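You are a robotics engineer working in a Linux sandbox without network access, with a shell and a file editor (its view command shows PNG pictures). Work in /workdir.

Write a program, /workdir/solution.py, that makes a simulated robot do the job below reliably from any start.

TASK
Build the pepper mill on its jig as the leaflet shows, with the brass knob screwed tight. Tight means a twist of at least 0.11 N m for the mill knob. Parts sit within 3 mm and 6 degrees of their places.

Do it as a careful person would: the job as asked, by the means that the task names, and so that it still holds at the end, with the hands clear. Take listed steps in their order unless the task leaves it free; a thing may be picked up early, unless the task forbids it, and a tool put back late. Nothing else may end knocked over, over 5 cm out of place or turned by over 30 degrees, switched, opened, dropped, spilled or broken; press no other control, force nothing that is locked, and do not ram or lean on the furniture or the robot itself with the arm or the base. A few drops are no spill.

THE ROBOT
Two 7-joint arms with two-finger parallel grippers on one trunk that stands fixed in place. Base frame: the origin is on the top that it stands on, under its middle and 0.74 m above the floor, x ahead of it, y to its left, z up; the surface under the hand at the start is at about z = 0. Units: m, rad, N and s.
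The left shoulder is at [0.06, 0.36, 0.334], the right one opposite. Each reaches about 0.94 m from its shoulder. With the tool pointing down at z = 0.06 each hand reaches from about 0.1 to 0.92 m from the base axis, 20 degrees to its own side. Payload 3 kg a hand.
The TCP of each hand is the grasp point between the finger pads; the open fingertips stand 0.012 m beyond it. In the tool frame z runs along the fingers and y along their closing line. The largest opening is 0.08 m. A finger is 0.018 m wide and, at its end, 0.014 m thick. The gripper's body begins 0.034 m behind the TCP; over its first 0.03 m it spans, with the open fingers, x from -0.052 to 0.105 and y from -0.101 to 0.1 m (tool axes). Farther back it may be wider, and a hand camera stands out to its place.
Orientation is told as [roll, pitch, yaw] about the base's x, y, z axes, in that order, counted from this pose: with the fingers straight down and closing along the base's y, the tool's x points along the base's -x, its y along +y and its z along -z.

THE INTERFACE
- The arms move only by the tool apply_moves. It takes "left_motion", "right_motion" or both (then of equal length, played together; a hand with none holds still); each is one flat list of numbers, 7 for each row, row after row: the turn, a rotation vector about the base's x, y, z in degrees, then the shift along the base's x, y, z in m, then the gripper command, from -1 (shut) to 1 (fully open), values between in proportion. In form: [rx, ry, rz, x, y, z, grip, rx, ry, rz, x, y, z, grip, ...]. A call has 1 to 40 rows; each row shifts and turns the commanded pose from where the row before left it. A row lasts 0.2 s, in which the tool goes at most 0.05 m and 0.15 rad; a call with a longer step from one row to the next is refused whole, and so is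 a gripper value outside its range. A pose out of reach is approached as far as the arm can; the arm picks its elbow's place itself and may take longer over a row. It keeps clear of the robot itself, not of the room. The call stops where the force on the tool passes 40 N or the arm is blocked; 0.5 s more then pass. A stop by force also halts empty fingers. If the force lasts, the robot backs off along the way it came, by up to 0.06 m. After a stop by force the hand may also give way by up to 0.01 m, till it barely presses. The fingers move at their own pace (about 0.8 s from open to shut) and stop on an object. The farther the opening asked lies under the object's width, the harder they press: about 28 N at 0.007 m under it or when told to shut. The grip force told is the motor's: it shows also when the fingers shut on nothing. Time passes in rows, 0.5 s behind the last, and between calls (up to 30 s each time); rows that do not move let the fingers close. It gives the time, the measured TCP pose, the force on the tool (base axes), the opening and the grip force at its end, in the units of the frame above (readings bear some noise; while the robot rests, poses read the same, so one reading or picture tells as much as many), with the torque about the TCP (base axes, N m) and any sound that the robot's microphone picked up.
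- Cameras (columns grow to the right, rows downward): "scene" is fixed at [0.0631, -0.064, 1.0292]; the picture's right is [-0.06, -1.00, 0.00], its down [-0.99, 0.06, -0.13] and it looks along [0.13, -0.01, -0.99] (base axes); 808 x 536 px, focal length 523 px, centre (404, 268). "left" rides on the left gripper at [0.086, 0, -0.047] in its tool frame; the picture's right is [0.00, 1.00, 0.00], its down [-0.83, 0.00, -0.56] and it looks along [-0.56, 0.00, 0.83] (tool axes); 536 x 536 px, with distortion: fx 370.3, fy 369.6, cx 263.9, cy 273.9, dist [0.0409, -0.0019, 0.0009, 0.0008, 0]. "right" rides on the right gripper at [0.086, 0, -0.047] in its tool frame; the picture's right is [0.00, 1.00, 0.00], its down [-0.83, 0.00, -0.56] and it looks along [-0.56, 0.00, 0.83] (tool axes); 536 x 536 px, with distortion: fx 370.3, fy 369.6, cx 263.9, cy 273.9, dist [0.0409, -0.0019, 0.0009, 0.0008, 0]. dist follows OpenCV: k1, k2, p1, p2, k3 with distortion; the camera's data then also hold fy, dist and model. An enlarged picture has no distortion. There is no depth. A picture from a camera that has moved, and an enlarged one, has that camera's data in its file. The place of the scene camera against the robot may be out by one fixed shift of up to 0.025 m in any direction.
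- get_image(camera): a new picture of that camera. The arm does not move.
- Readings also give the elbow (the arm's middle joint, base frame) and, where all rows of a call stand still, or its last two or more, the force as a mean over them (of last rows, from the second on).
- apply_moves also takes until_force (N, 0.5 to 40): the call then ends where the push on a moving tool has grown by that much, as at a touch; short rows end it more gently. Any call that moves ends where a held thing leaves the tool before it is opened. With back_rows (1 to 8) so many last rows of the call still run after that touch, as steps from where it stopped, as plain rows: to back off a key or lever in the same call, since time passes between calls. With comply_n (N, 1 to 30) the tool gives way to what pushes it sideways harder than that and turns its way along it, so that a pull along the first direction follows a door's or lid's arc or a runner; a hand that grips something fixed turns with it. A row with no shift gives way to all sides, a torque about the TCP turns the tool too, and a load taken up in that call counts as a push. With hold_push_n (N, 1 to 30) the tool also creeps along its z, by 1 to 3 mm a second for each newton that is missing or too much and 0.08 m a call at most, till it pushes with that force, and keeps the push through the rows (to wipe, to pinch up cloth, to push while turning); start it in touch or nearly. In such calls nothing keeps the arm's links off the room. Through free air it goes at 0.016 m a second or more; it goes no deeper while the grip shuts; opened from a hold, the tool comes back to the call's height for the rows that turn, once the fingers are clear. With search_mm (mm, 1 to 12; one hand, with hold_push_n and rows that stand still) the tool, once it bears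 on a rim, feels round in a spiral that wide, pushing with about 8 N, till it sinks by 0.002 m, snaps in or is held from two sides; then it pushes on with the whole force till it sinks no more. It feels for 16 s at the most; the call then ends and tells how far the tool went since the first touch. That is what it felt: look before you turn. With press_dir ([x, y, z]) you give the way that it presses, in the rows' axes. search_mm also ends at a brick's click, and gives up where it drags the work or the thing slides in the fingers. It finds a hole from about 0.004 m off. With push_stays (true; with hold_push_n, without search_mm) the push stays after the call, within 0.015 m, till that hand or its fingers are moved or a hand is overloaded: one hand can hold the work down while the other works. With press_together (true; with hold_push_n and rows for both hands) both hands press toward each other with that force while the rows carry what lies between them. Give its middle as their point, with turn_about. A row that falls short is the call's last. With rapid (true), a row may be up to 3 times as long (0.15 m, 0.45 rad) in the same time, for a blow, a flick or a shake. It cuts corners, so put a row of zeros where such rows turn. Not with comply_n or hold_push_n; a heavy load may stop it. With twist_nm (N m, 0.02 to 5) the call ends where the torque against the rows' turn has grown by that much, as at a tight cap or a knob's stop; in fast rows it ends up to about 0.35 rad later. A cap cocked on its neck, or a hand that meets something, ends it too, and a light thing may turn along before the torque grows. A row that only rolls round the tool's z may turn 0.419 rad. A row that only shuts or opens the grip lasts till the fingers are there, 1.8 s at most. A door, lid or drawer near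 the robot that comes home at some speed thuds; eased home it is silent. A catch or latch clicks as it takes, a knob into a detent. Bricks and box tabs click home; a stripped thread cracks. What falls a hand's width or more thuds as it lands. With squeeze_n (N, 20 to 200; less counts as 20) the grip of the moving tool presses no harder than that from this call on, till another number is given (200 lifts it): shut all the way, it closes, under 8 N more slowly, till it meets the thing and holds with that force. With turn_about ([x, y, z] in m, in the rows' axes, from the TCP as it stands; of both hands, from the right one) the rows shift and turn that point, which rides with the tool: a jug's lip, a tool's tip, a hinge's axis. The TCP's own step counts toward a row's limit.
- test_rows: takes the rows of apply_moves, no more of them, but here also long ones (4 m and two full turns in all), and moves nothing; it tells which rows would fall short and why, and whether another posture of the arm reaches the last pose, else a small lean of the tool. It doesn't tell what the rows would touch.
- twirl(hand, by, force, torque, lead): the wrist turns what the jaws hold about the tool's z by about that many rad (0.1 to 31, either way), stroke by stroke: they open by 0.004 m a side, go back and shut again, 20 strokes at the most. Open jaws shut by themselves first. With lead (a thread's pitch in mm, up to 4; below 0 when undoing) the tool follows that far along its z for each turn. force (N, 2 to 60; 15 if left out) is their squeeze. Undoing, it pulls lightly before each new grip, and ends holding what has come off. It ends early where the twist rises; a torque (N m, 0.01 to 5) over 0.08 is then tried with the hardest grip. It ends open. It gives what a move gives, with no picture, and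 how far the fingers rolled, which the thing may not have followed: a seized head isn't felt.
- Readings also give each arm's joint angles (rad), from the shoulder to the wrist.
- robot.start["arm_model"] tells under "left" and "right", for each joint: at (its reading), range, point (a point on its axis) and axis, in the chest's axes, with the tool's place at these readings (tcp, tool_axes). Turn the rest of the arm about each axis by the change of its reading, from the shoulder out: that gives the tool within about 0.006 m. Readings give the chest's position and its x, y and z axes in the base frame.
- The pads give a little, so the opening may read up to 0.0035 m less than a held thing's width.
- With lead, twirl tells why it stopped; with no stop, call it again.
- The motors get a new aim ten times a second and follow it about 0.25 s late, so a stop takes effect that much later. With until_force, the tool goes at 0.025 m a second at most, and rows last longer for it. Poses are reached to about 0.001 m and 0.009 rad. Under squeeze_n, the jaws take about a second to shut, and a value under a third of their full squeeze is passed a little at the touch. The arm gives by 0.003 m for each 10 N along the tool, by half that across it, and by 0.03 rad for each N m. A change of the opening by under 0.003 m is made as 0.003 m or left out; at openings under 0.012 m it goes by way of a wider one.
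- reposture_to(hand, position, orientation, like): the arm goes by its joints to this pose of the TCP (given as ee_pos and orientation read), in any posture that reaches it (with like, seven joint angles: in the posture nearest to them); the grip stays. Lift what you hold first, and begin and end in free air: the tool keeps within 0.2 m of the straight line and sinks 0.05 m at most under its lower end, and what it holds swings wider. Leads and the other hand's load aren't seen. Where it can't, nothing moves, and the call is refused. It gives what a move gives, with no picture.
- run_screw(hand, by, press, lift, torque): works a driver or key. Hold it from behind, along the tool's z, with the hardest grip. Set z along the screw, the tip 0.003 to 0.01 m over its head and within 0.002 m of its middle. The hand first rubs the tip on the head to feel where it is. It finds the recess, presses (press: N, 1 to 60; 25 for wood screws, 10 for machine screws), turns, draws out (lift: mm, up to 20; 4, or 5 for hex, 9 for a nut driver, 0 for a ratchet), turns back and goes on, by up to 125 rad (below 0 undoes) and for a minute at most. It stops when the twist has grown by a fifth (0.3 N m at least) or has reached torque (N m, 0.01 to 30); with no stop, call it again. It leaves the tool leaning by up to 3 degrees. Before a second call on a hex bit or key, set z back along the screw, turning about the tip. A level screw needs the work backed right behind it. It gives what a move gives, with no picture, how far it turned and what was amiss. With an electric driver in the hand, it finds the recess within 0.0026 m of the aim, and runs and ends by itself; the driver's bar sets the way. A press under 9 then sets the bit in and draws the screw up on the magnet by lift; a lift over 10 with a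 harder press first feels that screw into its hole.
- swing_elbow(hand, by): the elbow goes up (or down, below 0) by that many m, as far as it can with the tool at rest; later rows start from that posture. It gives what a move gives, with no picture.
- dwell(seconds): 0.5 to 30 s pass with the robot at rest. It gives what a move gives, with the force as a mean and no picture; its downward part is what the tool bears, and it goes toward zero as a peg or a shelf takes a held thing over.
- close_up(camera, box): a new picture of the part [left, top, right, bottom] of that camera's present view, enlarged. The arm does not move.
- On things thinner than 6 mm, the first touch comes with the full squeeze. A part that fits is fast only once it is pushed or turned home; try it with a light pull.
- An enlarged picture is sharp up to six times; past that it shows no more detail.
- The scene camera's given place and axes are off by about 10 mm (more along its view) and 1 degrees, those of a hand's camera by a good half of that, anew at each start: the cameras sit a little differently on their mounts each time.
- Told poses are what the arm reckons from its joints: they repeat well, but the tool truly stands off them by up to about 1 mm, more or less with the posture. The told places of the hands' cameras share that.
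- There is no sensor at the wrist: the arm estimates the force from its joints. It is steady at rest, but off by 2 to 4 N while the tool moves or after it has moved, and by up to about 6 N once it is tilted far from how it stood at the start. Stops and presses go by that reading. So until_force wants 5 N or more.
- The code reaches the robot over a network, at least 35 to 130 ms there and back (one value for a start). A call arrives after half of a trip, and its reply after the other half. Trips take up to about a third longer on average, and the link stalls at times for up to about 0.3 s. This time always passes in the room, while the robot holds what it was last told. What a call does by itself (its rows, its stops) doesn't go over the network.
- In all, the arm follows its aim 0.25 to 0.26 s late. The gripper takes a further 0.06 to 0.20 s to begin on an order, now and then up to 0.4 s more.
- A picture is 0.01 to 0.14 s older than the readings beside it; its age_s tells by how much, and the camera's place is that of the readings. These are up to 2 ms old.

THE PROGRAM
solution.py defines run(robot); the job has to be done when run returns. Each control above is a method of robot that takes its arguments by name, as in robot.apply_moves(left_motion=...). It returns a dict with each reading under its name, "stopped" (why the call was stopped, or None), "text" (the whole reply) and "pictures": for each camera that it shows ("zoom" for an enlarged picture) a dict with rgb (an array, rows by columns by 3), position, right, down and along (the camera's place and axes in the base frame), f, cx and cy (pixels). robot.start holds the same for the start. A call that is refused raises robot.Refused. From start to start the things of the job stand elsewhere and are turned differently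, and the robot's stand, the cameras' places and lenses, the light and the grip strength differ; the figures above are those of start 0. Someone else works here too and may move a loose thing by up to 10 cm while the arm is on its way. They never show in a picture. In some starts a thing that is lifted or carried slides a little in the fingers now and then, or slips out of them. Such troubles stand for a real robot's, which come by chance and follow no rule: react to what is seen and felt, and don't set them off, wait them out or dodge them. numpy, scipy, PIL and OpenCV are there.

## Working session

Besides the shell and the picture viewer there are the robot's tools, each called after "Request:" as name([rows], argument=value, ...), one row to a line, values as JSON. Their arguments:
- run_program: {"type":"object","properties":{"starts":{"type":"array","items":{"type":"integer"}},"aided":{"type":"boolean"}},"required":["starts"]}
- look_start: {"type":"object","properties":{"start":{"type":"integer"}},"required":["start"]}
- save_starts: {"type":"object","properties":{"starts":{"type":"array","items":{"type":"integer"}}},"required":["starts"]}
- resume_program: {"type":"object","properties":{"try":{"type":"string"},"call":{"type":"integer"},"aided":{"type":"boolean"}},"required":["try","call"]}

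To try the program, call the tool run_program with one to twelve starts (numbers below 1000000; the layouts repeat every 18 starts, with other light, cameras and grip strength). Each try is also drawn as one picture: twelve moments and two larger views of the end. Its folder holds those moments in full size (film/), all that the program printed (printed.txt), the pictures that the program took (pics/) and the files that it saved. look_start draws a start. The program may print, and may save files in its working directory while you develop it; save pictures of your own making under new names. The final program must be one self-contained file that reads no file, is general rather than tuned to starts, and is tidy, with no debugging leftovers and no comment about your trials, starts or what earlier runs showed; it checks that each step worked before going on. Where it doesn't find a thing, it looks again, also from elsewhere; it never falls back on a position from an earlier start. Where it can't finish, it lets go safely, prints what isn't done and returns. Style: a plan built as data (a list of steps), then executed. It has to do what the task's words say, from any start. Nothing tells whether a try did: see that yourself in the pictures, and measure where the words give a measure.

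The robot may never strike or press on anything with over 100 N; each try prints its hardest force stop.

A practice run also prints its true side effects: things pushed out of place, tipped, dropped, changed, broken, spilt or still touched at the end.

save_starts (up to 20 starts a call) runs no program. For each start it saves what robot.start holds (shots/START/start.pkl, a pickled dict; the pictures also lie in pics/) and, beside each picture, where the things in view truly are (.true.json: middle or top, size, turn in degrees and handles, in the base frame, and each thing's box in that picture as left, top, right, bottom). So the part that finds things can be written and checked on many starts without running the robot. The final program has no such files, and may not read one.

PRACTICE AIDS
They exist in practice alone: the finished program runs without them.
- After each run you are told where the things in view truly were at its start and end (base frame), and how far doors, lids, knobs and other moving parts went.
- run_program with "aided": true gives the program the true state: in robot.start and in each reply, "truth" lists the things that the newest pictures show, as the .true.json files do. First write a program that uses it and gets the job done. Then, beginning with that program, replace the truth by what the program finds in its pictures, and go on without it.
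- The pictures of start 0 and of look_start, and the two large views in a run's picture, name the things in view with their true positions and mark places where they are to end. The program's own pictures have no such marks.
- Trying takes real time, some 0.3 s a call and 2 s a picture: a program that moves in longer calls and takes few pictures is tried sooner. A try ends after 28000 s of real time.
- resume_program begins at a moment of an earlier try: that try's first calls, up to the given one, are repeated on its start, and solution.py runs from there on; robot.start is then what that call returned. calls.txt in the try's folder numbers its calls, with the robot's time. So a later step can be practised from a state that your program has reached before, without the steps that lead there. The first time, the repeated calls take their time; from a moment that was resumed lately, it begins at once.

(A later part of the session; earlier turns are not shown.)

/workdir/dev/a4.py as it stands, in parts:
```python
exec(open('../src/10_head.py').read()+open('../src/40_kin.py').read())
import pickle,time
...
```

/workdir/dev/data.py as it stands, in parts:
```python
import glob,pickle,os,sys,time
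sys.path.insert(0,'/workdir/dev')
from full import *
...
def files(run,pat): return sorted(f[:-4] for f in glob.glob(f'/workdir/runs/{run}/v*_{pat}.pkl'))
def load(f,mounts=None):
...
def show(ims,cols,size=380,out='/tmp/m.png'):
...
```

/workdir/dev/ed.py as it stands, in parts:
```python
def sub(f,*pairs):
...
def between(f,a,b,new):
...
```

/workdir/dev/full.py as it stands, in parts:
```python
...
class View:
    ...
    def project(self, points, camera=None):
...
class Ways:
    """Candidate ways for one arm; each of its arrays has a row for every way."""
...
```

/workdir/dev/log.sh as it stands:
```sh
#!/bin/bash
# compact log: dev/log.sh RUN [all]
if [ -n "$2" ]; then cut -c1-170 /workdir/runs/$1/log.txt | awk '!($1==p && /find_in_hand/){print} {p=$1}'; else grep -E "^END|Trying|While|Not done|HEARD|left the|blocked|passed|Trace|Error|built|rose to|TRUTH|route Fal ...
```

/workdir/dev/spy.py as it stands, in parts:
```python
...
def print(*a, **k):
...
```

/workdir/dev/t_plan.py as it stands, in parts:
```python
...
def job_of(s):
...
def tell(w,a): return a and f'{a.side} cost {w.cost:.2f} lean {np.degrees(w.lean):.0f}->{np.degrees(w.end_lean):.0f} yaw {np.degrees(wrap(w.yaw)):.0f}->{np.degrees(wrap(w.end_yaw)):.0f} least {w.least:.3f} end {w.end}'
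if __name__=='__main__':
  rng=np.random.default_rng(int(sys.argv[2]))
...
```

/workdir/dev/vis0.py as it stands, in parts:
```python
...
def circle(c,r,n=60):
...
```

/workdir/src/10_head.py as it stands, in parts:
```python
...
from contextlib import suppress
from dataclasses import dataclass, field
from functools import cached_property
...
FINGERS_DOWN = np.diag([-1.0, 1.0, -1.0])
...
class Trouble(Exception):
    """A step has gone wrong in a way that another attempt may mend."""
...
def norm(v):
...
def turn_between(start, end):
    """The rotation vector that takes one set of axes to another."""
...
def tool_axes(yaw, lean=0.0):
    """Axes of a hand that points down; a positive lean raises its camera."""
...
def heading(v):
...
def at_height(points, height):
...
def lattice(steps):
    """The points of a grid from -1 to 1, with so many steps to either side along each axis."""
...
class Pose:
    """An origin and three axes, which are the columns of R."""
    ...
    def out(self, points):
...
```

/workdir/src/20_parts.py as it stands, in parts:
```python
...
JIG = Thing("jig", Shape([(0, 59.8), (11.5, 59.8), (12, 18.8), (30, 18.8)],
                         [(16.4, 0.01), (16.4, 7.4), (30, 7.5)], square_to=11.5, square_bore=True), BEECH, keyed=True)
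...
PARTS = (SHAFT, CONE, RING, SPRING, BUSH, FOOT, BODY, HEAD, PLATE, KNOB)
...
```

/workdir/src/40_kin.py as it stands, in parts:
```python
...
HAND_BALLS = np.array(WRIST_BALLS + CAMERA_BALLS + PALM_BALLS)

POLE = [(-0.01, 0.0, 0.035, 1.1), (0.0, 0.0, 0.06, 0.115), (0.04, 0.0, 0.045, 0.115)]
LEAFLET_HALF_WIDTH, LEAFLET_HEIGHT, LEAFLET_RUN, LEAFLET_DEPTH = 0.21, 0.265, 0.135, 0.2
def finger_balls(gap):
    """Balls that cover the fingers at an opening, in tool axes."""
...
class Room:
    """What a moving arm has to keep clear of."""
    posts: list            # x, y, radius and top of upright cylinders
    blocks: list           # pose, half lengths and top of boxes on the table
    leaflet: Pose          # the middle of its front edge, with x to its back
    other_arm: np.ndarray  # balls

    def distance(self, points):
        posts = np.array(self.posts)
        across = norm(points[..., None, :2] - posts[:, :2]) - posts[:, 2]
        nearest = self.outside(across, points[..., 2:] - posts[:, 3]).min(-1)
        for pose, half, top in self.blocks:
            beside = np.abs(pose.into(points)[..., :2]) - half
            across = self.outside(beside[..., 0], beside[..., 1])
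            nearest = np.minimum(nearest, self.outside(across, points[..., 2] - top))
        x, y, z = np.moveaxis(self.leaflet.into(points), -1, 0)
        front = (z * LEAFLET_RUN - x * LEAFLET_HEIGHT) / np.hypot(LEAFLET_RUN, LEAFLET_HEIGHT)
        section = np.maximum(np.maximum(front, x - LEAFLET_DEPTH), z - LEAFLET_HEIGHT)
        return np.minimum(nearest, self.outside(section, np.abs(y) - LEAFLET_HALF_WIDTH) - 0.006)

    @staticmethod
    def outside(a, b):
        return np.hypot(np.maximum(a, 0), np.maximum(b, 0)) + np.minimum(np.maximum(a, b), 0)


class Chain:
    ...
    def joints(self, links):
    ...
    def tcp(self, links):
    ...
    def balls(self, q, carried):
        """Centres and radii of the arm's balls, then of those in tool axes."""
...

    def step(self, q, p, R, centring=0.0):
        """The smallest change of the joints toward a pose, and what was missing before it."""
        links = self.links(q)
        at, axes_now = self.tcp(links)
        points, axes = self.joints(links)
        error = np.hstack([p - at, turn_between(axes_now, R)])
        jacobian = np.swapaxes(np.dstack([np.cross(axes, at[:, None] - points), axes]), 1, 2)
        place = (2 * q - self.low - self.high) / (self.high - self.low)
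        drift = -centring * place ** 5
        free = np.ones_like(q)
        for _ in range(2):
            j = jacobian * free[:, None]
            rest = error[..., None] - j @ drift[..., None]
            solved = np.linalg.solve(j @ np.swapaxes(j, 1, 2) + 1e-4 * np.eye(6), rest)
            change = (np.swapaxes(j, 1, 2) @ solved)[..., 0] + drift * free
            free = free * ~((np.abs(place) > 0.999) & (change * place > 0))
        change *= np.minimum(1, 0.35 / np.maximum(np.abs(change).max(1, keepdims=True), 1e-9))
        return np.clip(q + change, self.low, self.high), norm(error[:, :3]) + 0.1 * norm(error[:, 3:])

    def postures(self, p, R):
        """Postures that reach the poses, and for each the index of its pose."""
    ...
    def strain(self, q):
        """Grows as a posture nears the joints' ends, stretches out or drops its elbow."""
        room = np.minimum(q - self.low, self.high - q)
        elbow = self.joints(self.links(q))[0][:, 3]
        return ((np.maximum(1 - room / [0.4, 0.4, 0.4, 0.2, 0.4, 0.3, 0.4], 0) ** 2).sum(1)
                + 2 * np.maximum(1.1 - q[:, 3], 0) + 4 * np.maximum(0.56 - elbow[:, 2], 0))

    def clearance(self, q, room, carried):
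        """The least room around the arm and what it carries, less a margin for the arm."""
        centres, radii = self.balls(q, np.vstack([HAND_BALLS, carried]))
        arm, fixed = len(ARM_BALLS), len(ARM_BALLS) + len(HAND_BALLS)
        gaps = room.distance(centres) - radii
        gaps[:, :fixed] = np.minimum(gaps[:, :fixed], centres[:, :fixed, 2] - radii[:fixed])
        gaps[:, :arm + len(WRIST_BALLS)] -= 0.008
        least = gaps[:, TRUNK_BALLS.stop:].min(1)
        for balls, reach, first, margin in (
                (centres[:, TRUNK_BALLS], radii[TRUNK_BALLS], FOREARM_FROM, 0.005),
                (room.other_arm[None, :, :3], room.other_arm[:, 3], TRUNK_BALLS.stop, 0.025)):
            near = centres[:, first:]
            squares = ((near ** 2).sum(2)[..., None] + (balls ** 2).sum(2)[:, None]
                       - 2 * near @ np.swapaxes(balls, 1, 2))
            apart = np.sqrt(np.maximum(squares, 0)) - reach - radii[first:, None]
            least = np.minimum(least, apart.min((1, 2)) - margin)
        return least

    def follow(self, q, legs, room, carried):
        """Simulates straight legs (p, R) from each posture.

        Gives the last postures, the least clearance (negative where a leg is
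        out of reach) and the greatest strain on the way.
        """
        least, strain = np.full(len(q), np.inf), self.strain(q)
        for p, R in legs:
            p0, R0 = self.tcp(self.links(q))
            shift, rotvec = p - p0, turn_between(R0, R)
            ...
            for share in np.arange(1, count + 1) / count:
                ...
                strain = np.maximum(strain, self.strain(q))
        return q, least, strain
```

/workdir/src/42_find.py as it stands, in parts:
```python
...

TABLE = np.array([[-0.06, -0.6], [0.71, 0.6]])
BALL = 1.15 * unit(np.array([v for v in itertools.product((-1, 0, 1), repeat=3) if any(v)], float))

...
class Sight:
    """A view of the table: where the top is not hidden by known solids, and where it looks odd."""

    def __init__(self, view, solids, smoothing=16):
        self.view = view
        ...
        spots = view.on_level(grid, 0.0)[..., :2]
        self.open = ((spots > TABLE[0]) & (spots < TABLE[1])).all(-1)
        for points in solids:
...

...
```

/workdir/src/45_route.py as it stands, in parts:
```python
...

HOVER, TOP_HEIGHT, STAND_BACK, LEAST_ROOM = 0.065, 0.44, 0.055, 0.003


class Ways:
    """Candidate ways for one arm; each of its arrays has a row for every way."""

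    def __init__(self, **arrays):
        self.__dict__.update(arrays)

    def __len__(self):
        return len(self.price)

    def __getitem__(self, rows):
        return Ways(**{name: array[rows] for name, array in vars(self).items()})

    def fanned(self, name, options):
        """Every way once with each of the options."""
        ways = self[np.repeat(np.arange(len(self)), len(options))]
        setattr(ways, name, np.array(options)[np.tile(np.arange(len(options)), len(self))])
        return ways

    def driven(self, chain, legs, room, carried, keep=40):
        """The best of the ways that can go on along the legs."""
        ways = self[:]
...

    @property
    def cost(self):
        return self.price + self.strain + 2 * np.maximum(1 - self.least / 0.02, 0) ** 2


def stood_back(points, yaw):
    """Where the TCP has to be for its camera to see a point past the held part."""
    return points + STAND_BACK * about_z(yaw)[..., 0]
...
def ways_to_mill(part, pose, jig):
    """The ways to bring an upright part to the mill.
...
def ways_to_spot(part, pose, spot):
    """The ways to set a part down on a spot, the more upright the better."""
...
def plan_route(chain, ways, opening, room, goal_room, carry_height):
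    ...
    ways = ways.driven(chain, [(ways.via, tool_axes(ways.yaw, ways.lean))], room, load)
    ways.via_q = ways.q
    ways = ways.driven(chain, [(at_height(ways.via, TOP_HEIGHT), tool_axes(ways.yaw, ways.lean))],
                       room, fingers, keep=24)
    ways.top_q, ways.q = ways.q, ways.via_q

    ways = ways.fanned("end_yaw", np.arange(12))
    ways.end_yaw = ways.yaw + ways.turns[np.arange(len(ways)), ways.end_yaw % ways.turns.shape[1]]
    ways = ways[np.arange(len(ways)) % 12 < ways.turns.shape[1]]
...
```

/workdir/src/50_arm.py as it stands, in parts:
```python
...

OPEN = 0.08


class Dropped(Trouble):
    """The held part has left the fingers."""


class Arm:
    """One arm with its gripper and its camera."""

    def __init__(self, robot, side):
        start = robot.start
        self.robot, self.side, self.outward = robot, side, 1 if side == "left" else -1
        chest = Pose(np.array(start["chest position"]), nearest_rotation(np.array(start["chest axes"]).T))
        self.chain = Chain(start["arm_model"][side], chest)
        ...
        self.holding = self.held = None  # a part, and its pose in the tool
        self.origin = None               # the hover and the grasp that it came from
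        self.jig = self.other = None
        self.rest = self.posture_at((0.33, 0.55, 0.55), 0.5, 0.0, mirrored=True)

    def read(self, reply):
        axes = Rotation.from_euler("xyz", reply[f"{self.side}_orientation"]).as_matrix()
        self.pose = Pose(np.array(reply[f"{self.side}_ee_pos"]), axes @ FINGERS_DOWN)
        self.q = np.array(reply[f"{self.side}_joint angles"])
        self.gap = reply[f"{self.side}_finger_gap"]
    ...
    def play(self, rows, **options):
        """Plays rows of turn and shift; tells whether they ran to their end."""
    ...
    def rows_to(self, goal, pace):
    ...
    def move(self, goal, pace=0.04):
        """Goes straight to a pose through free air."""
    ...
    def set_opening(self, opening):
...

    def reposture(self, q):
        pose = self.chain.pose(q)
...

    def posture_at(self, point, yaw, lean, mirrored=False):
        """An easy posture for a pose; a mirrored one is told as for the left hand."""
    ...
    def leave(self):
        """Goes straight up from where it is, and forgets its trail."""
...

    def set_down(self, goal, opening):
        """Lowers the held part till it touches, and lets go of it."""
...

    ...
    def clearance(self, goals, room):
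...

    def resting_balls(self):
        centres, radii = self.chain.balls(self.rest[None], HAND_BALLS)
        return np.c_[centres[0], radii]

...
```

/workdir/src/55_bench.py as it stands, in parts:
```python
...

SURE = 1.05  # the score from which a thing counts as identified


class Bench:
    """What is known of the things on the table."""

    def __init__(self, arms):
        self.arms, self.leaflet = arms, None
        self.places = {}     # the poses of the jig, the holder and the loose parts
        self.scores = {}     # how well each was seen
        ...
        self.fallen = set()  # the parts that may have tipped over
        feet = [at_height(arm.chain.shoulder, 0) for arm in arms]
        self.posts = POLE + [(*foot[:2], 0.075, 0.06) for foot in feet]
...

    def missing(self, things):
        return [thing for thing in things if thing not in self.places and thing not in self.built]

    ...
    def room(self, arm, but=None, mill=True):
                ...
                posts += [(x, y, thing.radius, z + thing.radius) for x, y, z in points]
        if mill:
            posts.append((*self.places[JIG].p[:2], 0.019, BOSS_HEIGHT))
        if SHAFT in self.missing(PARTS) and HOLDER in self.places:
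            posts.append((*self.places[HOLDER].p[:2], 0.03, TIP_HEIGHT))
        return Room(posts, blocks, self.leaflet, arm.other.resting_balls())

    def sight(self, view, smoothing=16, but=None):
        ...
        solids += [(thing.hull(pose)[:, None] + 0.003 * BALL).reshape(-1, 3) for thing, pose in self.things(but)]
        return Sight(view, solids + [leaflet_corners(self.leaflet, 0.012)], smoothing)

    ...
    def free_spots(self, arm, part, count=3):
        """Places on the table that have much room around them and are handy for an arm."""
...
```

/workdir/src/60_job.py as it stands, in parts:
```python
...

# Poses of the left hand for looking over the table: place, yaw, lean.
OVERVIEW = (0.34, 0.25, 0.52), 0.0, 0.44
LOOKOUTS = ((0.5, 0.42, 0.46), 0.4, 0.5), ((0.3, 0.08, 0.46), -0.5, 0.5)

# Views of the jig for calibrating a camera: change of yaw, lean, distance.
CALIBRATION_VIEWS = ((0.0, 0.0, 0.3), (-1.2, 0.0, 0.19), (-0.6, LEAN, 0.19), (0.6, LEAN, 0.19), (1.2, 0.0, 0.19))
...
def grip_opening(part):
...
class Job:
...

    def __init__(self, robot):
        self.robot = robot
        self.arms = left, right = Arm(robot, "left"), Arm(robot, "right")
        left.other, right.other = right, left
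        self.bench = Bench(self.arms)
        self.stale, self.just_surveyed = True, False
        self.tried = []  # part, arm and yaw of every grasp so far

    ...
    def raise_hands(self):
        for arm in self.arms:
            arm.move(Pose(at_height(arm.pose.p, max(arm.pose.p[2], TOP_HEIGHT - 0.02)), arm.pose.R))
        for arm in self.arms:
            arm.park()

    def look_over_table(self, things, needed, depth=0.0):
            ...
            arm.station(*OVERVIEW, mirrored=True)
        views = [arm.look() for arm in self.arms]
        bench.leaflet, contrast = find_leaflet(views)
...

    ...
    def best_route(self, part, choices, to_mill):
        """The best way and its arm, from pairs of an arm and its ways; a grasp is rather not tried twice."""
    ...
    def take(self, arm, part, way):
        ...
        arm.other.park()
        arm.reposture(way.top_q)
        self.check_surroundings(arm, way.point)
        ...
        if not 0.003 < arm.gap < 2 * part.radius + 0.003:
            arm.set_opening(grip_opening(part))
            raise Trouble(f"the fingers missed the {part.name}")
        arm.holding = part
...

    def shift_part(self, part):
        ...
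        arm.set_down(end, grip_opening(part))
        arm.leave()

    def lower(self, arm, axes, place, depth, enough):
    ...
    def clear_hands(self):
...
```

View /workdir/start0/pics/000_scene.png

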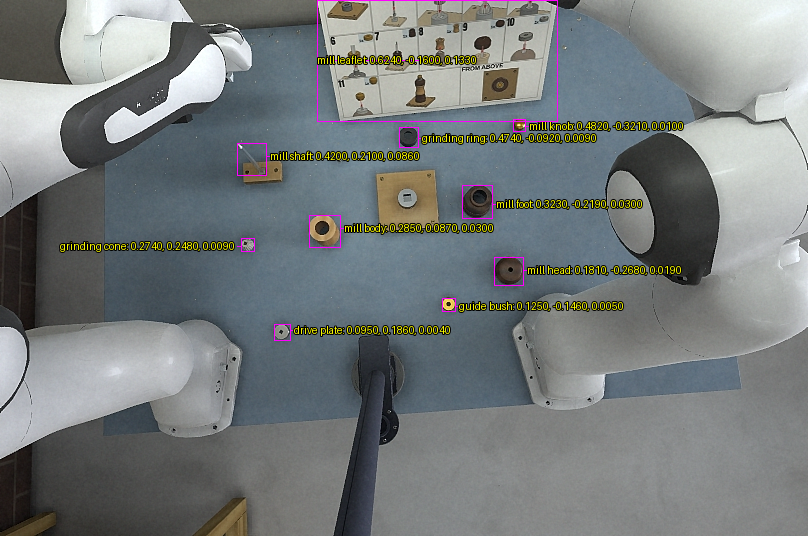

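```bash
cd /workdir; grep -H "left the" runs/*/log.txt runs/*/printed.txt | cut -c1-230; grep -h "mount" runs/014*/log.txt | awk 'NR%2==0' | cut -c1-120; for r in 010_start11:204 014_start34:318; do n=${r#*:}; sed -n "$((n-3)),$((n+1))p" runs/${r%:*}/calls.txt | cut -c1-200; done; cat dev/layouts.py; cat dev/t_drift.py | head -20
```

```text
runs/014_start34/log.txt:   [318] STOP stopped in row 4 (left hand): the held thing left the tool [-3.3, 1.2, -3.5] [0.4202, 0.4399, 0.0787]
runs/004_start5/printed.txt:STOP stopped in row 10 (right hand): the held thing left the tool; the commanded pose is now the measured one
runs/010_start11/printed.txt:   [204] STOP stopped in row 3 (left hand): the held thing left the tool; the commanded pose is now the measured one [0.2, 2.3, 0.5] [0.3, 0.3, 0.4]
  mount [0.8 4.4 7.4] [-0.39  0.14 -0.11] jig [339.4  20.3   0. ] -0.13
  mount [ 5.7  0.3 -4.5] [-0.24  0.19  0.55] jig [ 339.5 -129.9    0. ] 0.14
  mount [-5.5 -3.2 -0.6] [ 0.17 -0.01  0.04] jig [340.  -29.3   0. ] -0.09
  mount [-7.1 -4.2  7.9] [-0.29 -0.06  0.45] jig [289.7 -30.8   0. ] -0.26
  mount [ 5.4  1.1 -6.7] [ 0.18 -0.27  0.02] jig [339.7 -80.7   0. ] 0.1
  mount [-1.  -3.3  2.7] [ 0.05  0.36 -0.4 ] jig [339.6  20.4   0. ] -0.29
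  mount [4.4 0.9 6.5] [-0.55 -0.07  0.25] jig [340.7 -81.    0. ] 0.04
  mount [ 1.1 -0.2  1.1] [0.64 0.04 0.67] jig [289.7  70.2   0. ] 0.11
  mount [ -7.4 -11.4   8.7] [-0.21  0.17 -0.28] jig [340.2 119.3   0. ] 0.09
  mount [-4.1 -2.1 -0.7] [-0.13 -0.25  0.31] jig [340.8  19.5   0. ] -0.11
  mount [-4.6 -0.5  4.6] [-0.79  0.   -0.2 ] jig [339.6 -80.2   0. ] -0.12
  mount [-3.9 -1.5  9. ] [ 0.44 -0.21 -0.05] jig [290.  -29.9   0. ] -0.23
201 303.1 s apply_moves
202 307.3 s apply_moves
203 309.2 s apply_moves
204 310.4 s apply_moves
315 695.2 s apply_moves
316 699.4 s apply_moves
317 700.5 s apply_moves
318 701.7 s apply_moves
319 702.7 s apply_moves
import json,glob,pickle,numpy as np
def layout(s):
    T={}
    for f in glob.glob(f'/workdir/shots/{s}/pics/*.true.json'):
        d=json.load(open(f))
        for t in (d if isinstance(d,list) else d['things']): T[t['name']]=t
    return T,pickle.load(open(f'/workdir/shots/{s}/start.pkl','rb'))
from t_find import *
room=Room([(9,9,0,0)],[],Pose(np.array([9.,0,0])),np.array([[9.,9,9,0]]))
def manip(ch,q):
    L=ch.links(q); at,_=ch.tcp(L); pts,ax=ch.joints(L); J=np.swapaxes(np.dstack([np.cross(ax,at[:,None]-pts),ax]),1,2); return np.sqrt(np.linalg.det(J@np.swapaxes(J,1,2)))
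rows=[]
for run in sorted(glob.glob('/workdir/runs/014*')):
    fs=files(os.path.basename(run),'*'); D=[(f,pickle.load(open(f+'.pkl','rb'))) for f in fs]
    for (f0,a),(f1,b) in zip(D,D[1:]):
        k0,k1=f0.split('_',2)[2],f1.split('_',2)[2]
        if a['side']!=b['side']: continue
        ch=CH[a['side']]; P0,P1=Pose(*a['tool']),Pose(*b['tool'])
        if (k0,k1)==('check_surroundings','find_below'): legs=[P1]
        elif (k0,k1)==('check_surroundings','find_in_hand'): legs=[Pose(at_height(P0.p,P1.p[2]),P0.R),P1]
        else: continue
        q,l,_=ch.follow(np.array([a['q']]),[(p.p[None],p.R[None]) for p in legs],room,finger_balls(.05))
        c,_=ch.balls(np.array([q[0],b['q']]),HAND_BALLS[:1]); d=norm(c[0]-c[1])
        rows.append((d[9],d[16],manip(ch,np.array([b['q']]))[0]))
        if d[16]>.03: print(run[-7:],k1,'elbow',d[9].round(3),'forearm',d[16].round(3),np.array(a['q']).round(2),q[0].round(2),np.array(b['q']).round(2))
rows=np.array(rows); print(len(rows),np.percentile(rows,[5,50,80,95,100],axis=0))
print(manip(CH['right'],np.array([[1.659,-0.015,-1.286,2.771,0.854,0.925,0.44],[1.146,-0.585,-0.856,2.795,0.292,1.051,1.044],[1.496,0.494,-1.03,2.67,1.294,1.188,0.097]])))
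```

```bash
cd /workdir; dev/log.sh 014_start22 all | sed -n '20,75p'
```

```text
  v0050_scan blob [0.434 0.352] 28 -> grinding cone 1.20 err [ 0.1 -0.1  0. ] tilt 0/0 dyaw -26 1s
  v0051_scan blob [ 0.407 -0.121] 20 -> spring 1.35 err [-0.9  0.1 -0.5] tilt 0/0 1s
  v0052_scan blob [0.589 0.434] 12 -> None 0s
  v0053_scan blob [0.617 0.488] 12 -> None 0s
  v0054_scan blob [0.449 0.184] 43c -> None 1s
  v0055_scan blob [0.423 0.308] 31c -> None 1s
  v0056_scan blob [0.173 0.022] 48c -> None 1s
  v0057_scan blob [ 0.508 -0.314] 62 -> mill head 1.79 err [0.2 0.9 0.3] tilt 0/0 1s
  v0058_scan blob [ 0.339 -0.199] 31 -> guide bush 1.62 err [-0.3  0.6 -0.3] tilt 0/0 1s
  v0059_scan blob [ 0.288 -0.379] 32 -> mill knob 1.50 err [-0.4  1.3  0.3] tilt 0/0 1s
== fit the mill shaft t=83 call 59
  route True left cost 0.00 at [0.419 0.26  0.142] lean 0->0 yaw -90->-90 least 0.088 end [ 0.34  -0.03   0.152]
  v0064_find_below mill shaft sup 0.70 d [-0.  0.  0.] err [-0.6 -0.3  0.4] tilt 0/0 dyaw 1
  v0071_find_in_hand mill shaft sup 0.76 d [ 0.5 -0.2 -0.9] err [ 0.5 -0.6 -1.7] tilt 0/0 dyaw 0
  v0072_find_entry jig sup 0.76 d [-0.   0.3  0. ] 
  v0078_is_seated mill shaft sup 0.78 d [-0.4  0.1  0. ] err [-0.8  0.2  0.3] tilt 0/0 dyaw 1
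  v0080_is_seated mill shaft sup 0.74 d [-0.3  0.4  0. ] err [-0.7  0.5  0.3] tilt 0/0 dyaw 1
== fit the grinding cone t=150 call 82
  route True left cost 0.03 at [0.433 0.351 0.015] lean 42->42 yaw 90->81 least 0.018 end [ 0.34  -0.03   0.086]
  v0087_find_below grinding cone sup 0.40 d [-0.8  0.3  0. ] err [-0.7  0.3  0. ] tilt 0/0 dyaw 0
  v0095_find_in_hand grinding cone sup 0.41 d [-0.1 -0.4  0.4] err [-0.3 -0.2  0.7] tilt 1/0 dyaw -1
  v0096_find_entry shaft's tip sup 0.50 d [-0.3 -0.3  0. ] 
  v0102_is_seated grinding cone sup 0.28 d [ 0.3 -0.2  0. ] err [-0.1 -0.  -0. ] tilt 0/0 dyaw 1
  v0104_is_seated grinding cone sup 0.34 d [ 0.4 -0.1  0. ] err [-0.  0. -0.] tilt 0/0 dyaw -0
== fit the grinding ring t=195 call 106
  route True right cost 1.13 at [0.265 0.043 0.015] lean 42->42 yaw 105->105 least 0.006 end [ 0.34  -0.029  0.086]
  v0112_find_below grinding ring sup 0.77 d [0.6 1.3 0. ] err [-0.1  1.3  0. ] tilt 0/0
   [115] STOP stopped in row 18 (right hand): touch [-1.6, -0.8, -0.8] [0.266, 0.0441, 0.0152]
  v0120_find_in_hand grinding ring sup 0.81 d [ 0.3 -0.4  0.7] err [-0.4  1.1  0.8] tilt 0/0
  v0121_find_entry shaft's tip sup 0.59 d [-0.  -0.3  0. ] 
  v0127_is_seated grinding ring sup 0.83 d [-0.4  0.3  0. ] err [-0.4  1.  -0. ] tilt 0/0
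  v0129_is_seated grinding ring sup 0.88 d [-0.3  0.2  0. ] err [-0.3  0.9 -0. ] tilt 0/0
== fit the spring t=241 call 131
  route True right cost 0.03 at [ 0.406 -0.117  0.015] lean 42->42 yaw -75->-75 least 0.017 end [ 0.34  -0.029  0.086]
  v0136_find_below spring sup 0.74 d [0.5 0.4 0. ] err [-0.4  0.5 -0.5] tilt 0/0
  v0144_find_in_hand spring sup 0.74 d [0.2 0.4 1. ] err [0.1 1.  0.2] tilt 1/0
  v0145_find_entry shaft's tip sup 0.66 d [0.2 0.  0. ] 
  v0151_is_seated spring sup 0.78 d [ 0.1 -0.5  0. ] err [ 0.2  1.2 -0.5] tilt 0/0
  v0153_is_seated spring sup 0.73 d [ 0.4 -0.5  0. ] err [ 0.5  1.2 -0.5] tilt 0/0
== fit the guide bush t=284 call 155
  route True right cost 0.02 at [ 0.34  -0.199  0.015] lean 42->42 yaw -30->-30 least 0.018 end [ 0.34  -0.029  0.086]
  v0160_find_below guide bush sup 0.84 d [ 0.2 -0.2  0. ] err [-0.   0.4 -0.3] tilt 0/0
  v0168_find_in_hand guide bush sup 0.83 d [0.2 0.7 0.2] err [-0.3  0.2  0.3] tilt 1/0
  v0169_find_entry shaft's tip sup 0.50 d [-0.1 -0.1  0. ] 
  v0175_is_seated guide bush sup 0.87 d [0.7 0.3 0. ] err [ 0.7  1.1 -0.3] tilt 0/0
  v0177_is_seated guide bush sup 0.81 d [0.6 0.4 0. ] err [ 0.6  1.2 -0.3] tilt 0/0
== fit the mill foot t=327 call 179
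  route True right cost 0.00 at [ 0.179 -0.007  0.051] lean 42->42 yaw 60->60 least 0.028 end [ 0.34  -0.029  0.086]
  v0184_find_below mill foot sup 0.44 d [0.5 0.4 0. ] err [-0.1  0.6  0. ] tilt 0/0
  v0192_find_in_hand mill foot sup 0.73 d [-0.2  0.3  1. ] err [0.3 0.7 1. ] tilt 1/1
  v0193_find_entry shaft's tip sup 0.51 d [ 0.1 -0.   0. ] 
  v0200_is_seated mill foot sup 0.61 d [-0.1 -0.5  0. ] err [-0.1  0.2 -0. ] tilt 0/0
  v0202_is_seated mill foot sup 0.58 d [ 0.2 -0.1  0. ] err [ 0.3  0.6 -0. ] tilt 0/0
== fit the mill body t=372 call 204
  route True left cost 0.00 at [0.441 0.154 0.04 ] lean 42->42 yaw -165->-165 least 0.023 end [ 0.34  -0.03   0.104]
  v0210_find_below mill body sup 0.46 d [-0.6  0.3  0. ] err [-1.   0.3  0. ] tilt 0/0
```

```bash
cd /workdir; cat > /tmp/e1.py <<'EOF'
import sys; sys.path.insert(0,'/workdir/dev')
from ed import *
sub('src/40_kin.py',
('''    leaflet: Pose          # the middle of its front edge, with x to its back
    other_arm: np.ndarray  # balls
''','''    leaflet: Pose          # the middle of its front edge, with x to its back
    wall: float            # the x of the wall behind the table
    other_arm: np.ndarray  # balls
    floor: float = 0.0     # the height that all but the fingers stay above
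'''),
('''        nearest = self.outside(across, points[..., 2:] - posts[:, 3]).min(-1)
''','''        nearest = np.minimum(self.outside(across, points[..., 2:] - posts[:, 3]).min(-1), self.wall - points[..., 0])
'''),
('''    def step(self, q, p, R, centring=0.0):
        """The smallest change of the joints toward a pose, and what was missing before it."""
        links = self.links(q)
        at, axes_now = self.tcp(links)
        points, axes = self.joints(links)
        error = np.hstack([p - at, turn_between(axes_now, R)])
        jacobian = np.swapaxes(np.dstack([np.cross(axes, at[:, None] - points), axes]), 1, 2)
''','''    def jacobian(self, links):
        points, axes = self.joints(links)
        return np.swapaxes(np.dstack([np.cross(axes, self.tcp(links)[0][:, None] - points), axes]), 1, 2)

    def step(self, q, p, R, centring=0.0):
        """The smallest change of the joints toward a pose, and what was missing before it."""
        links = self.links(q)
        at, axes = self.tcp(links)
        error, jacobian = np.hstack([p - at, turn_between(axes, R)]), self.jacobian(links)
'''),
('''        """Grows as a posture nears the joints' ends, stretches out or drops its elbow."""
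        room = np.minimum(q - self.low, self.high - q)
        elbow = self.joints(self.links(q))[0][:, 3]
        return ((np.maximum(1 - room / [0.4, 0.4, 0.4, 0.2, 0.4, 0.3, 0.4], 0) ** 2).sum(1)
''','''        """Grows as a posture nears the joints' ends or a singularity, stretches out or drops its elbow."""
        room, links = np.minimum(q - self.low, self.high - q), self.links(q)
        elbow, jacobian = self.joints(links)[0][:, 3], self.jacobian(links)
        agility = np.sqrt(np.abs(np.linalg.det(jacobian @ np.swapaxes(jacobian, 1, 2))))
        return ((np.maximum(1 - room / [0.4, 0.4, 0.4, 0.2, 0.4, 0.3, 0.4], 0) ** 2).sum(1)
                + 3 * np.maximum(1 - agility / 0.04, 0) ** 2
'''),
('''centres[:, :fixed, 2] - radii[:fixed])''','''centres[:, :fixed, 2] - radii[:fixed] - room.floor)'''),
('''        return q, least, strain


''','''        return q, least, strain
'''),
)
sub('src/45_route.py',
('''HOVER, TOP_HEIGHT, STAND_BACK, LEAST_ROOM = 0.065, 0.44, 0.055, 0.003

''','''HOVER, TOP_HEIGHT, STAND_BACK, LEAST_ROOM = 0.065, 0.44, 0.055, 0.003

# Bends of the four inner joints that take a change of posture round an obstacle, the least first.
DETOURS = sorted(np.pad(np.vstack([size * lattice((1, 1, 1, 1)) for size in (0.3, 0.7)]), ((0, 0), (0, 3))), key=norm)


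def subdivided(corners, step):
    return np.vstack([np.linspace(start, end, int(np.abs(end - start).max() / step) + 2)[1:]
                      for start, end in zip(corners, corners[1:])])


def plan_travel(chain, start, end, room):
    """Postures a short step apart that lead through free air from one posture to another."""
    fingers = finger_balls(OPEN)
    first, last = chain.clearance(np.array([start, end]), room, fingers)
    for detour in DETOURS if last > 0 else ():
        bends = np.clip(np.linspace(start, end, 4)[1:3] + detour, chain.low, chain.high)
        corners = [start, *bends, end] if detour.any() else [start, end]
        if chain.clearance(subdivided(corners, 0.08), room, fingers).min() > 0.7 * min(0.05, first, last) - 0.002:
            return subdivided(corners, 0.9)
    raise Trouble("there is no free way to change the posture")

'''),
('''    ways.via_q = ways.q
    ways = ways.driven(chain, [(at_height(ways.via, TOP_HEIGHT), tool_axes(ways.yaw, ways.lean))],
                       room, fingers, keep=24)
    ways.top_q, ways.q = ways.q, ways.via_q
''','''    ways = ways.driven(chain, [(at_height(ways.via, TOP_HEIGHT), tool_axes(ways.yaw, ways.lean))],
                       room, fingers, keep=32)
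    ways.top_q, hover = ways.q, ways.point + ways.hover
    legs = [(point, tool_axes(ways.yaw, ways.lean)) for point in (ways.via, hover, ways.point, hover, ways.via)]
    ways = ways.driven(chain, legs, room, fingers, keep=24)
'''))
sub('src/40_kin.py',('''POLE = [''','''OPEN = 0.08
POLE = ['''))
sub('src/50_arm.py',
('''OPEN = 0.08


''','''
'''),
('''    def __init__(self, robot, side):
        start = robot.start
        self.robot, self.side, self.outward = robot, side, 1 if side == "left" else -1
''','''    def __init__(self, robot, side, bench):
        start = robot.start
        self.robot, self.bench, self.side, self.outward = robot, bench, side, 1 if side == "left" else -1
'''),
('''        self.origin = None               # the hover and the grasp that it came from
        self.jig = self.other = None
        self.rest = self.posture_at((0.33, 0.55, 0.55), 0.5, 0.0, mirrored=True)
''','''        self.origin = None               # the hover and the grasp that it came from
        self.jig = None                  # the jig's pose as this arm reckons it
        self.rest = self.postures_at(*REST, mirrored=True)[0]

    @property
    def other(self):
        return next(arm for arm in self.bench.arms if arm is not self)
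'''),
('''class Dropped''','''# Poses of the left hand for resting and for looking over the table: place, yaw, lean.
REST = (0.33, 0.55, 0.55), 0.5, 0.0
OVERVIEW = (0.34, 0.25, 0.52), 0.0, 0.44
LOOKOUTS = ((0.45, 0.42, 0.46), 0.4, 0.5), ((0.3, 0.08, 0.46), -0.5, 0.5)


class Dropped'''),
('''    def resting_balls(self):
        centres, radii = self.chain.balls(self.rest[None], HAND_BALLS)
''','''    def balls(self, q):
        centres, radii = self.chain.balls(q[None], np.vstack([HAND_BALLS, finger_balls(OPEN)]))
'''))
between('src/50_arm.py','    def reposture(self, q):','    def set_down(','''    def travel(self, goal):
        """Goes by its joints to a posture, high over all that stands on the table."""
        if norm(self.chain.pose(goal).p - self.pose.p) < 0.01 and np.abs(goal - self.q).max() < 0.15:
            return
        room = replace(self.bench.room(self), other_arm=self.other.balls(self.other.q),
                       floor=min(LEAFLET_HEIGHT + 0.03, self.pose.p[2] - 0.06))
        for q in plan_travel(self.chain, self.q, goal, room):
            pose = self.chain.pose(q)
            angles = Rotation.from_matrix(pose.R @ FINGERS_DOWN).as_euler("xyz")
            reply = self.robot.reposture_to(hand=self.side, position=pose.p.tolist(),
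                                            orientation=angles.tolist(), like=q.tolist())
            if self.read(reply)["stopped"]:
                raise Trouble(f"the {self.side} arm was stopped while changing its posture")

    def postures_at(self, point, yaw, lean, mirrored=False):
        """The postures for a pose, the easiest first; a mirrored pose is told as for the left hand."""
        if mirrored:
            point, yaw = np.multiply(point, [1, self.outward, 1]), yaw * self.outward
        q, _ = self.chain.postures(np.array([point]), tool_axes(yaw, lean)[None])
        if not len(q):
            raise Trouble(f"a place is out of the {self.side} arm's reach")
        return q[np.argsort(self.chain.strain(q) + 0.1 * np.abs(q[:, 2]))]

    def station(self, point, yaw, lean, mirrored=False):
        """Goes by its joints to a pose high over the table."""
        q = self.postures_at(point, yaw, lean, mirrored)
        self.travel(q[np.argmax(self.chain.clearance(q, self.bench.room(self), finger_balls(OPEN)) > 0.01)])

    def park(self):
        self.travel(self.rest)

    def rise(self):
        """Goes straight up as far as it can, forgets its trail and opens its fingers."""
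        if self.pose.p[2] < TOP_HEIGHT - 0.02:
            self.play(self.rows_to(Pose(at_height(self.pose.p, TOP_HEIGHT), self.pose.R), 0.04))
        self.trail = []
        if self.opening < OPEN:
            self.set_opening(OPEN)

''')
sub('src/10_head.py',('dataclass, field','dataclass, field, replace'))
sub('src/42_find.py',
('''TABLE = np.array([[-0.06, -0.6], [0.71, 0.6]])
''',''),
('''    def __init__(self, view, solids, smoothing=16):''','''    def __init__(self, view, top, solids, smoothing):'''),
('''(spots > TABLE[0]) & (spots < TABLE[1])''','''(spots > top[0]) & (spots < top[1])'''))
sub('src/55_bench.py',
('''identified


class Bench''','''identified

# The jig stands in the middle of the table, whose far edge is at a wall.
HALF_TABLE, NEAREST_JIG = np.array([0.39, 0.59]), Pose(np.array([0.29, 0.0, 0.0]))


class Bench'''),
('''    def __init__(self, arms):
        self.arms, self.leaflet = arms, None
''','''    def __init__(self, robot):
        self.arms = [Arm(robot, side, self) for side in ("left", "right")]
        self.leaflet = Pose(np.array([1.0, 0.0, 0.0]))
'''),
('''for arm in arms]''','''for arm in self.arms]'''),
('''    def missing(self''','''    @property
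    def top(self):
        """The least and the greatest x and y of the table's top."""
        middle = self.places.get(JIG, NEAREST_JIG).p[:2]
        return middle - HALF_TABLE, middle + HALF_TABLE

    def missing(self'''),
('''        if mill:
            posts''','''        if mill and JIG in self.places:
            posts'''),
('''self.leaflet, arm.other.resting_balls())''','''self.leaflet, self.top[1][0] - 0.01, arm.other.balls(arm.other.rest))'''),
('''Sight(view, solids +''','''Sight(view, self.top, solids +'''))
sub('src/60_job.py',
('''# Poses of the left hand for looking over the table: place, yaw, lean.
OVERVIEW = (0.34, 0.25, 0.52), 0.0, 0.44
LOOKOUTS = ((0.5, 0.42, 0.46), 0.4, 0.5), ((0.3, 0.08, 0.46), -0.5, 0.5)

''',''),
('''        self.robot = robot
        self.arms = left, right = Arm(robot, "left"), Arm(robot, "right")
        left.other, right.other = right, left
        self.bench = Bench(self.arms)
''','''        self.robot, self.bench = robot, Bench(robot)
        self.arms = self.bench.arms
'''),
('''            arm.move(Pose(at_height(arm.pose.p, max(arm.pose.p[2], TOP_HEIGHT - 0.02)), arm.pose.R))
        for arm in self.arms:
            arm.park()
''','''            arm.rise()
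            arm.move(Pose(np.minimum(arm.pose.p, [0.45, 1.0, 1.0]), arm.pose.R))
        self.clear_hands()
'''),
('arm.reposture(way.top_q)','arm.travel(way.top_q)'),
('''grip_opening(part))
        arm.leave()''','''grip_opening(part))
        arm.rise()'''),
('''        arm.leave()
        if not seated''','''        arm.rise()
        if not seated'''))
EOF
python3 /tmp/e1.py && dev/build.sh dev/spy.py && cd dev && cat > t_travel.py <<'EOF'
from t_plan import *
class Fake:
    def __init__(s,job): s.job=job; s.n=0
    def reposture_to(s,hand,position,orientation,like):
        s.n+=1; return {f'{hand}_orientation':orientation,f'{hand}_ee_pos':position,f'{hand}_joint angles':like,f'{hand}_finger_gap':.08,f'{hand}_wrist_force':[0,0,0],'stopped':None}
if __name__=='__main__':
  for s in map(int,sys.argv[1:]):
    job=job_of(s); b=job.bench; F=Fake(job); out=[]
    for a in job.arms:
        a.robot=F; p0=a.pose.p; up=at_height(p0,max(p0[2],TOP_HEIGHT)); r=b.room(a); r.other_arm=a.other.balls(a.other.q); r.wall=9
        q,l,_=a.chain.follow(a.q[None],[(p[None],a.pose.R[None]) for p in(up,np.minimum(up,[.45,1,1]))],r,finger_balls(.08)); a.q=q[0]; a.pose=a.chain.pose(a.q); out.append(f'{p0.round(2)} {l[0]:.2f}')
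    def do(name,f,*k,**kw):
        n=F.n; t0=time.time()
        try: f(*k,**kw); (F.n-n>5 or time.time()-t0>.5) and out.append(f'{name}:{F.n-n}/{time.time()-t0:.1f}s')
        except Trouble as e: out.append(f'{name}:FAIL')
    do('park',job.clear_hands)
    for a in job.arms: do('over',a.station,*OVERVIEW,mirrored=True)
    for a in job.arms:
        for L in LOOKOUTS: do('park',a.other.park); do('look',a.station,*L,mirrored=True)
    for a in job.arms:
        do('park',a.other.park); j=b.places[JIG]; do('cal',a.station,at_height(j.p,TOP_HEIGHT),heading(j.p-a.chain.shoulder)/2,0.)
    for p in PARTS:
        if p in b.places:
            w,a=job.best_route(p,[(arm,ways_to_mill(p,b.places[p],arm.jig)) for arm in job.arms],True)
            if not a:
                w,a=job.best_route(p,[(arm,ways_to_spot(p,b.places[p],x)) for arm in job.arms for x in b.free_spots(arm,p)],False); out.append(p.name+(' shift' if a else ' NONE'))
            if a:
                if w.cost>2: out.append(f'{p.name} cost {w.cost:.1f}')
                do('park',a.other.park); do(p.name,a.travel,w.top_q); a.q=w.q; a.pose=a.chain.pose(a.q)
            del b.places[p]
        b.built.append(p)
    print(s,' | '.join(out),flush=True)
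EOF
export OMP_NUM_THREADS=1; (python3 t_travel.py 0 1 2 3 4 5 6 7 8 & python3 t_travel.py 9 10 11 12 13 14 15 16 17; wait)
```

```text
9 [0.65 0.17 0.29] 0.02 | [ 0.51 -0.23  0.29] 0.13
0 [0.5  0.25 0.25] 0.12 | [ 0.63 -0.24  0.34] 0.08 | grinding ring shift | guide bush:6/0.1s | drive plate cost 2.1
10 [0.63 0.02 0.35] 0.09 | [ 0.54 -0.38  0.3 ] 0.11 | mill knob shift
1 [0.56 0.37 0.28] 0.07 | [ 0.64 -0.24  0.26] 0.06 | grinding cone shift
11 [0.45 0.33 0.31] 0.15 | [ 0.6  -0.08  0.3 ] 0.06
2 [0.51 0.15 0.31] 0.11 | [ 0.5  -0.32  0.33] 0.13 | drive plate shift
12 [0.48 0.51 0.3 ] 0.18 | [0.49 0.01 0.26] 0.09 | spring NONE | mill knob shift
3 [0.59 0.2  0.3 ] 0.06 | [ 0.48 -0.23  0.29] 0.16 | drive plate:6/0.0s | mill knob:6/0.1s
13 [0.5  0.45 0.25] 0.11 | [0.49 0.01 0.35] 0.15 | grinding cone shift | drive plate:6/0.0s
4 [0.46 0.32 0.29] 0.14 | [ 0.63 -0.14  0.29] 0.03 | mill knob shift
14 [0.46 0.49 0.29] 0.16 | [ 0.69 -0.36  0.24] 0.03 | mill head cost 2.2 | mill knob cost 2.1 | mill knob:6/0.1s
5 [0.53 0.23 0.27] 0.11 | [ 0.57 -0.21  0.35] 0.12 | park:6/0.1s
15 [0.49 0.26 0.32] 0.16 | [ 0.59 -0.21  0.29] 0.06
16 [0.53 0.36 0.26] 0.11 | [ 0.53 -0.17  0.26] 0.04 | spring shift | spring cost 2.5 | drive plate cost 2.5
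6 [0.55 0.39 0.26] 0.13 | [ 0.48 -0.05  0.25] 0.08 | grinding cone shift | mill knob shift
17 [0.48 0.24 0.34] 0.15 | [ 0.59 -0.2   0.25] 0.01 | grinding cone cost 3.0 | guide bush shift | mill knob:6/0.0s
7 [0.61 0.3  0.25] 0.06 | [ 0.52 -0.21  0.3 ] 0.12
8 [0.52 0.2  0.29] 0.09 | [ 0.5  -0.18  0.32] 0.11
```

```bash
cd /workdir/dev; cat > t_why.py <<'EOF'
from t_plan import *
import full
_d=Ways.driven
def driven(self,chain,legs,room,carried,keep=40):
    q,l,s=chain.follow(self.q,legs,room,carried); l=np.minimum(l,self.least); print(f'   {len(self)}:{(l>LEAST_ROOM).sum()} max {l.max():.4f} lost {(l==-1).sum()}',end=';')
    return _d(self,chain,legs,room,carried,keep)
def why(job,p,spot=True):
    b=job.bench; Ways.driven=driven
    for a in job.arms:
        print('\n',a.side,end=' '); job.tried=[]
        job.best_route(p,[(a,ways_to_spot(p,b.places[p],b.free_spots(a,p)[0]) if spot else ways_to_mill(p,b.places[p],a.jig))],not spot)
    Ways.driven=_d; print()
if __name__=='__main__':
    job=job_of(int(sys.argv[1])); b=job.bench; p=PARTS[int(sys.argv[2])]
    for x in PARTS[:PARTS.index(p)]: b.places.pop(x,None); b.built.append(x)
    print({k.name:v.p[:2].round(3).tolist() for k,v in b.places.items()},b.leaflet.p,np.degrees(b.leaflet.yaw)); why(job,p,False); why(job,p)
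EOF
python3 t_why.py 12 3
```

```text
{'jig': [0.29, 0.07], "shaft's holder": [0.37, 0.36], 'spring': [0.557, 0.329], 'guide bush': [0.42, 0.17], 'mill foot': [0.247, -0.256], 'mill body': [0.263, 0.206], 'mill head': [0.425, -0.009], 'drive plate': [0.161, 0.159], 'mill knob': [0.07, -0.145]} [0.474 0.077 0.   ] 0.0

 left    126:0 max -0.0057 lost 0;
 right    32:0 max -0.0434 lost 0;

 left    765:0 max 0.0027 lost 0;
 right    97:0 max -0.0386 lost 0;
```

```bash
cd /workdir; grep -h "passed" runs/014*/log.txt | cut -c1-250; cd dev; cat > /tmp/w.py <<'EOF'
import sys; sys.path.insert(0,'/workdir/dev')
from data import *
ims=[]
for run in ('014_start30','014_start35','014_start25','014_start31','014_start22','014_start20'):
    f=files(run,'look_over_table')[2]; v=load(f); j=v.d['places']['jig'][0]; im=v.rgb.copy()
    for x,c in((.40,(255,0,0)),(.45,(0,255,0))):
        P=v.project(np.array([[j[0]+x,y,0] for y in np.linspace(-.7,.7,40)]))
        for p in P: cv2.circle(im,tuple(int(k) for k in p),1,c,-1)
    ims.append(im)
show(ims,3,500)
EOF
python3 /tmp/w.py
```

```text
   [131] STOP stopped (left hand): the force on the tool passed its limit at 112 N (the readings are from after the stop) [1.9, -0.6, 0.9] [0.6027, 0.3701, 0.3995]
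   [259] STOP stopped (right hand): the force on the tool passed its limit at 381 N (the readings are from after the stop) [-3.2, -0.4, 1.0] [0.5912, -0.3056, 0.4835]
```

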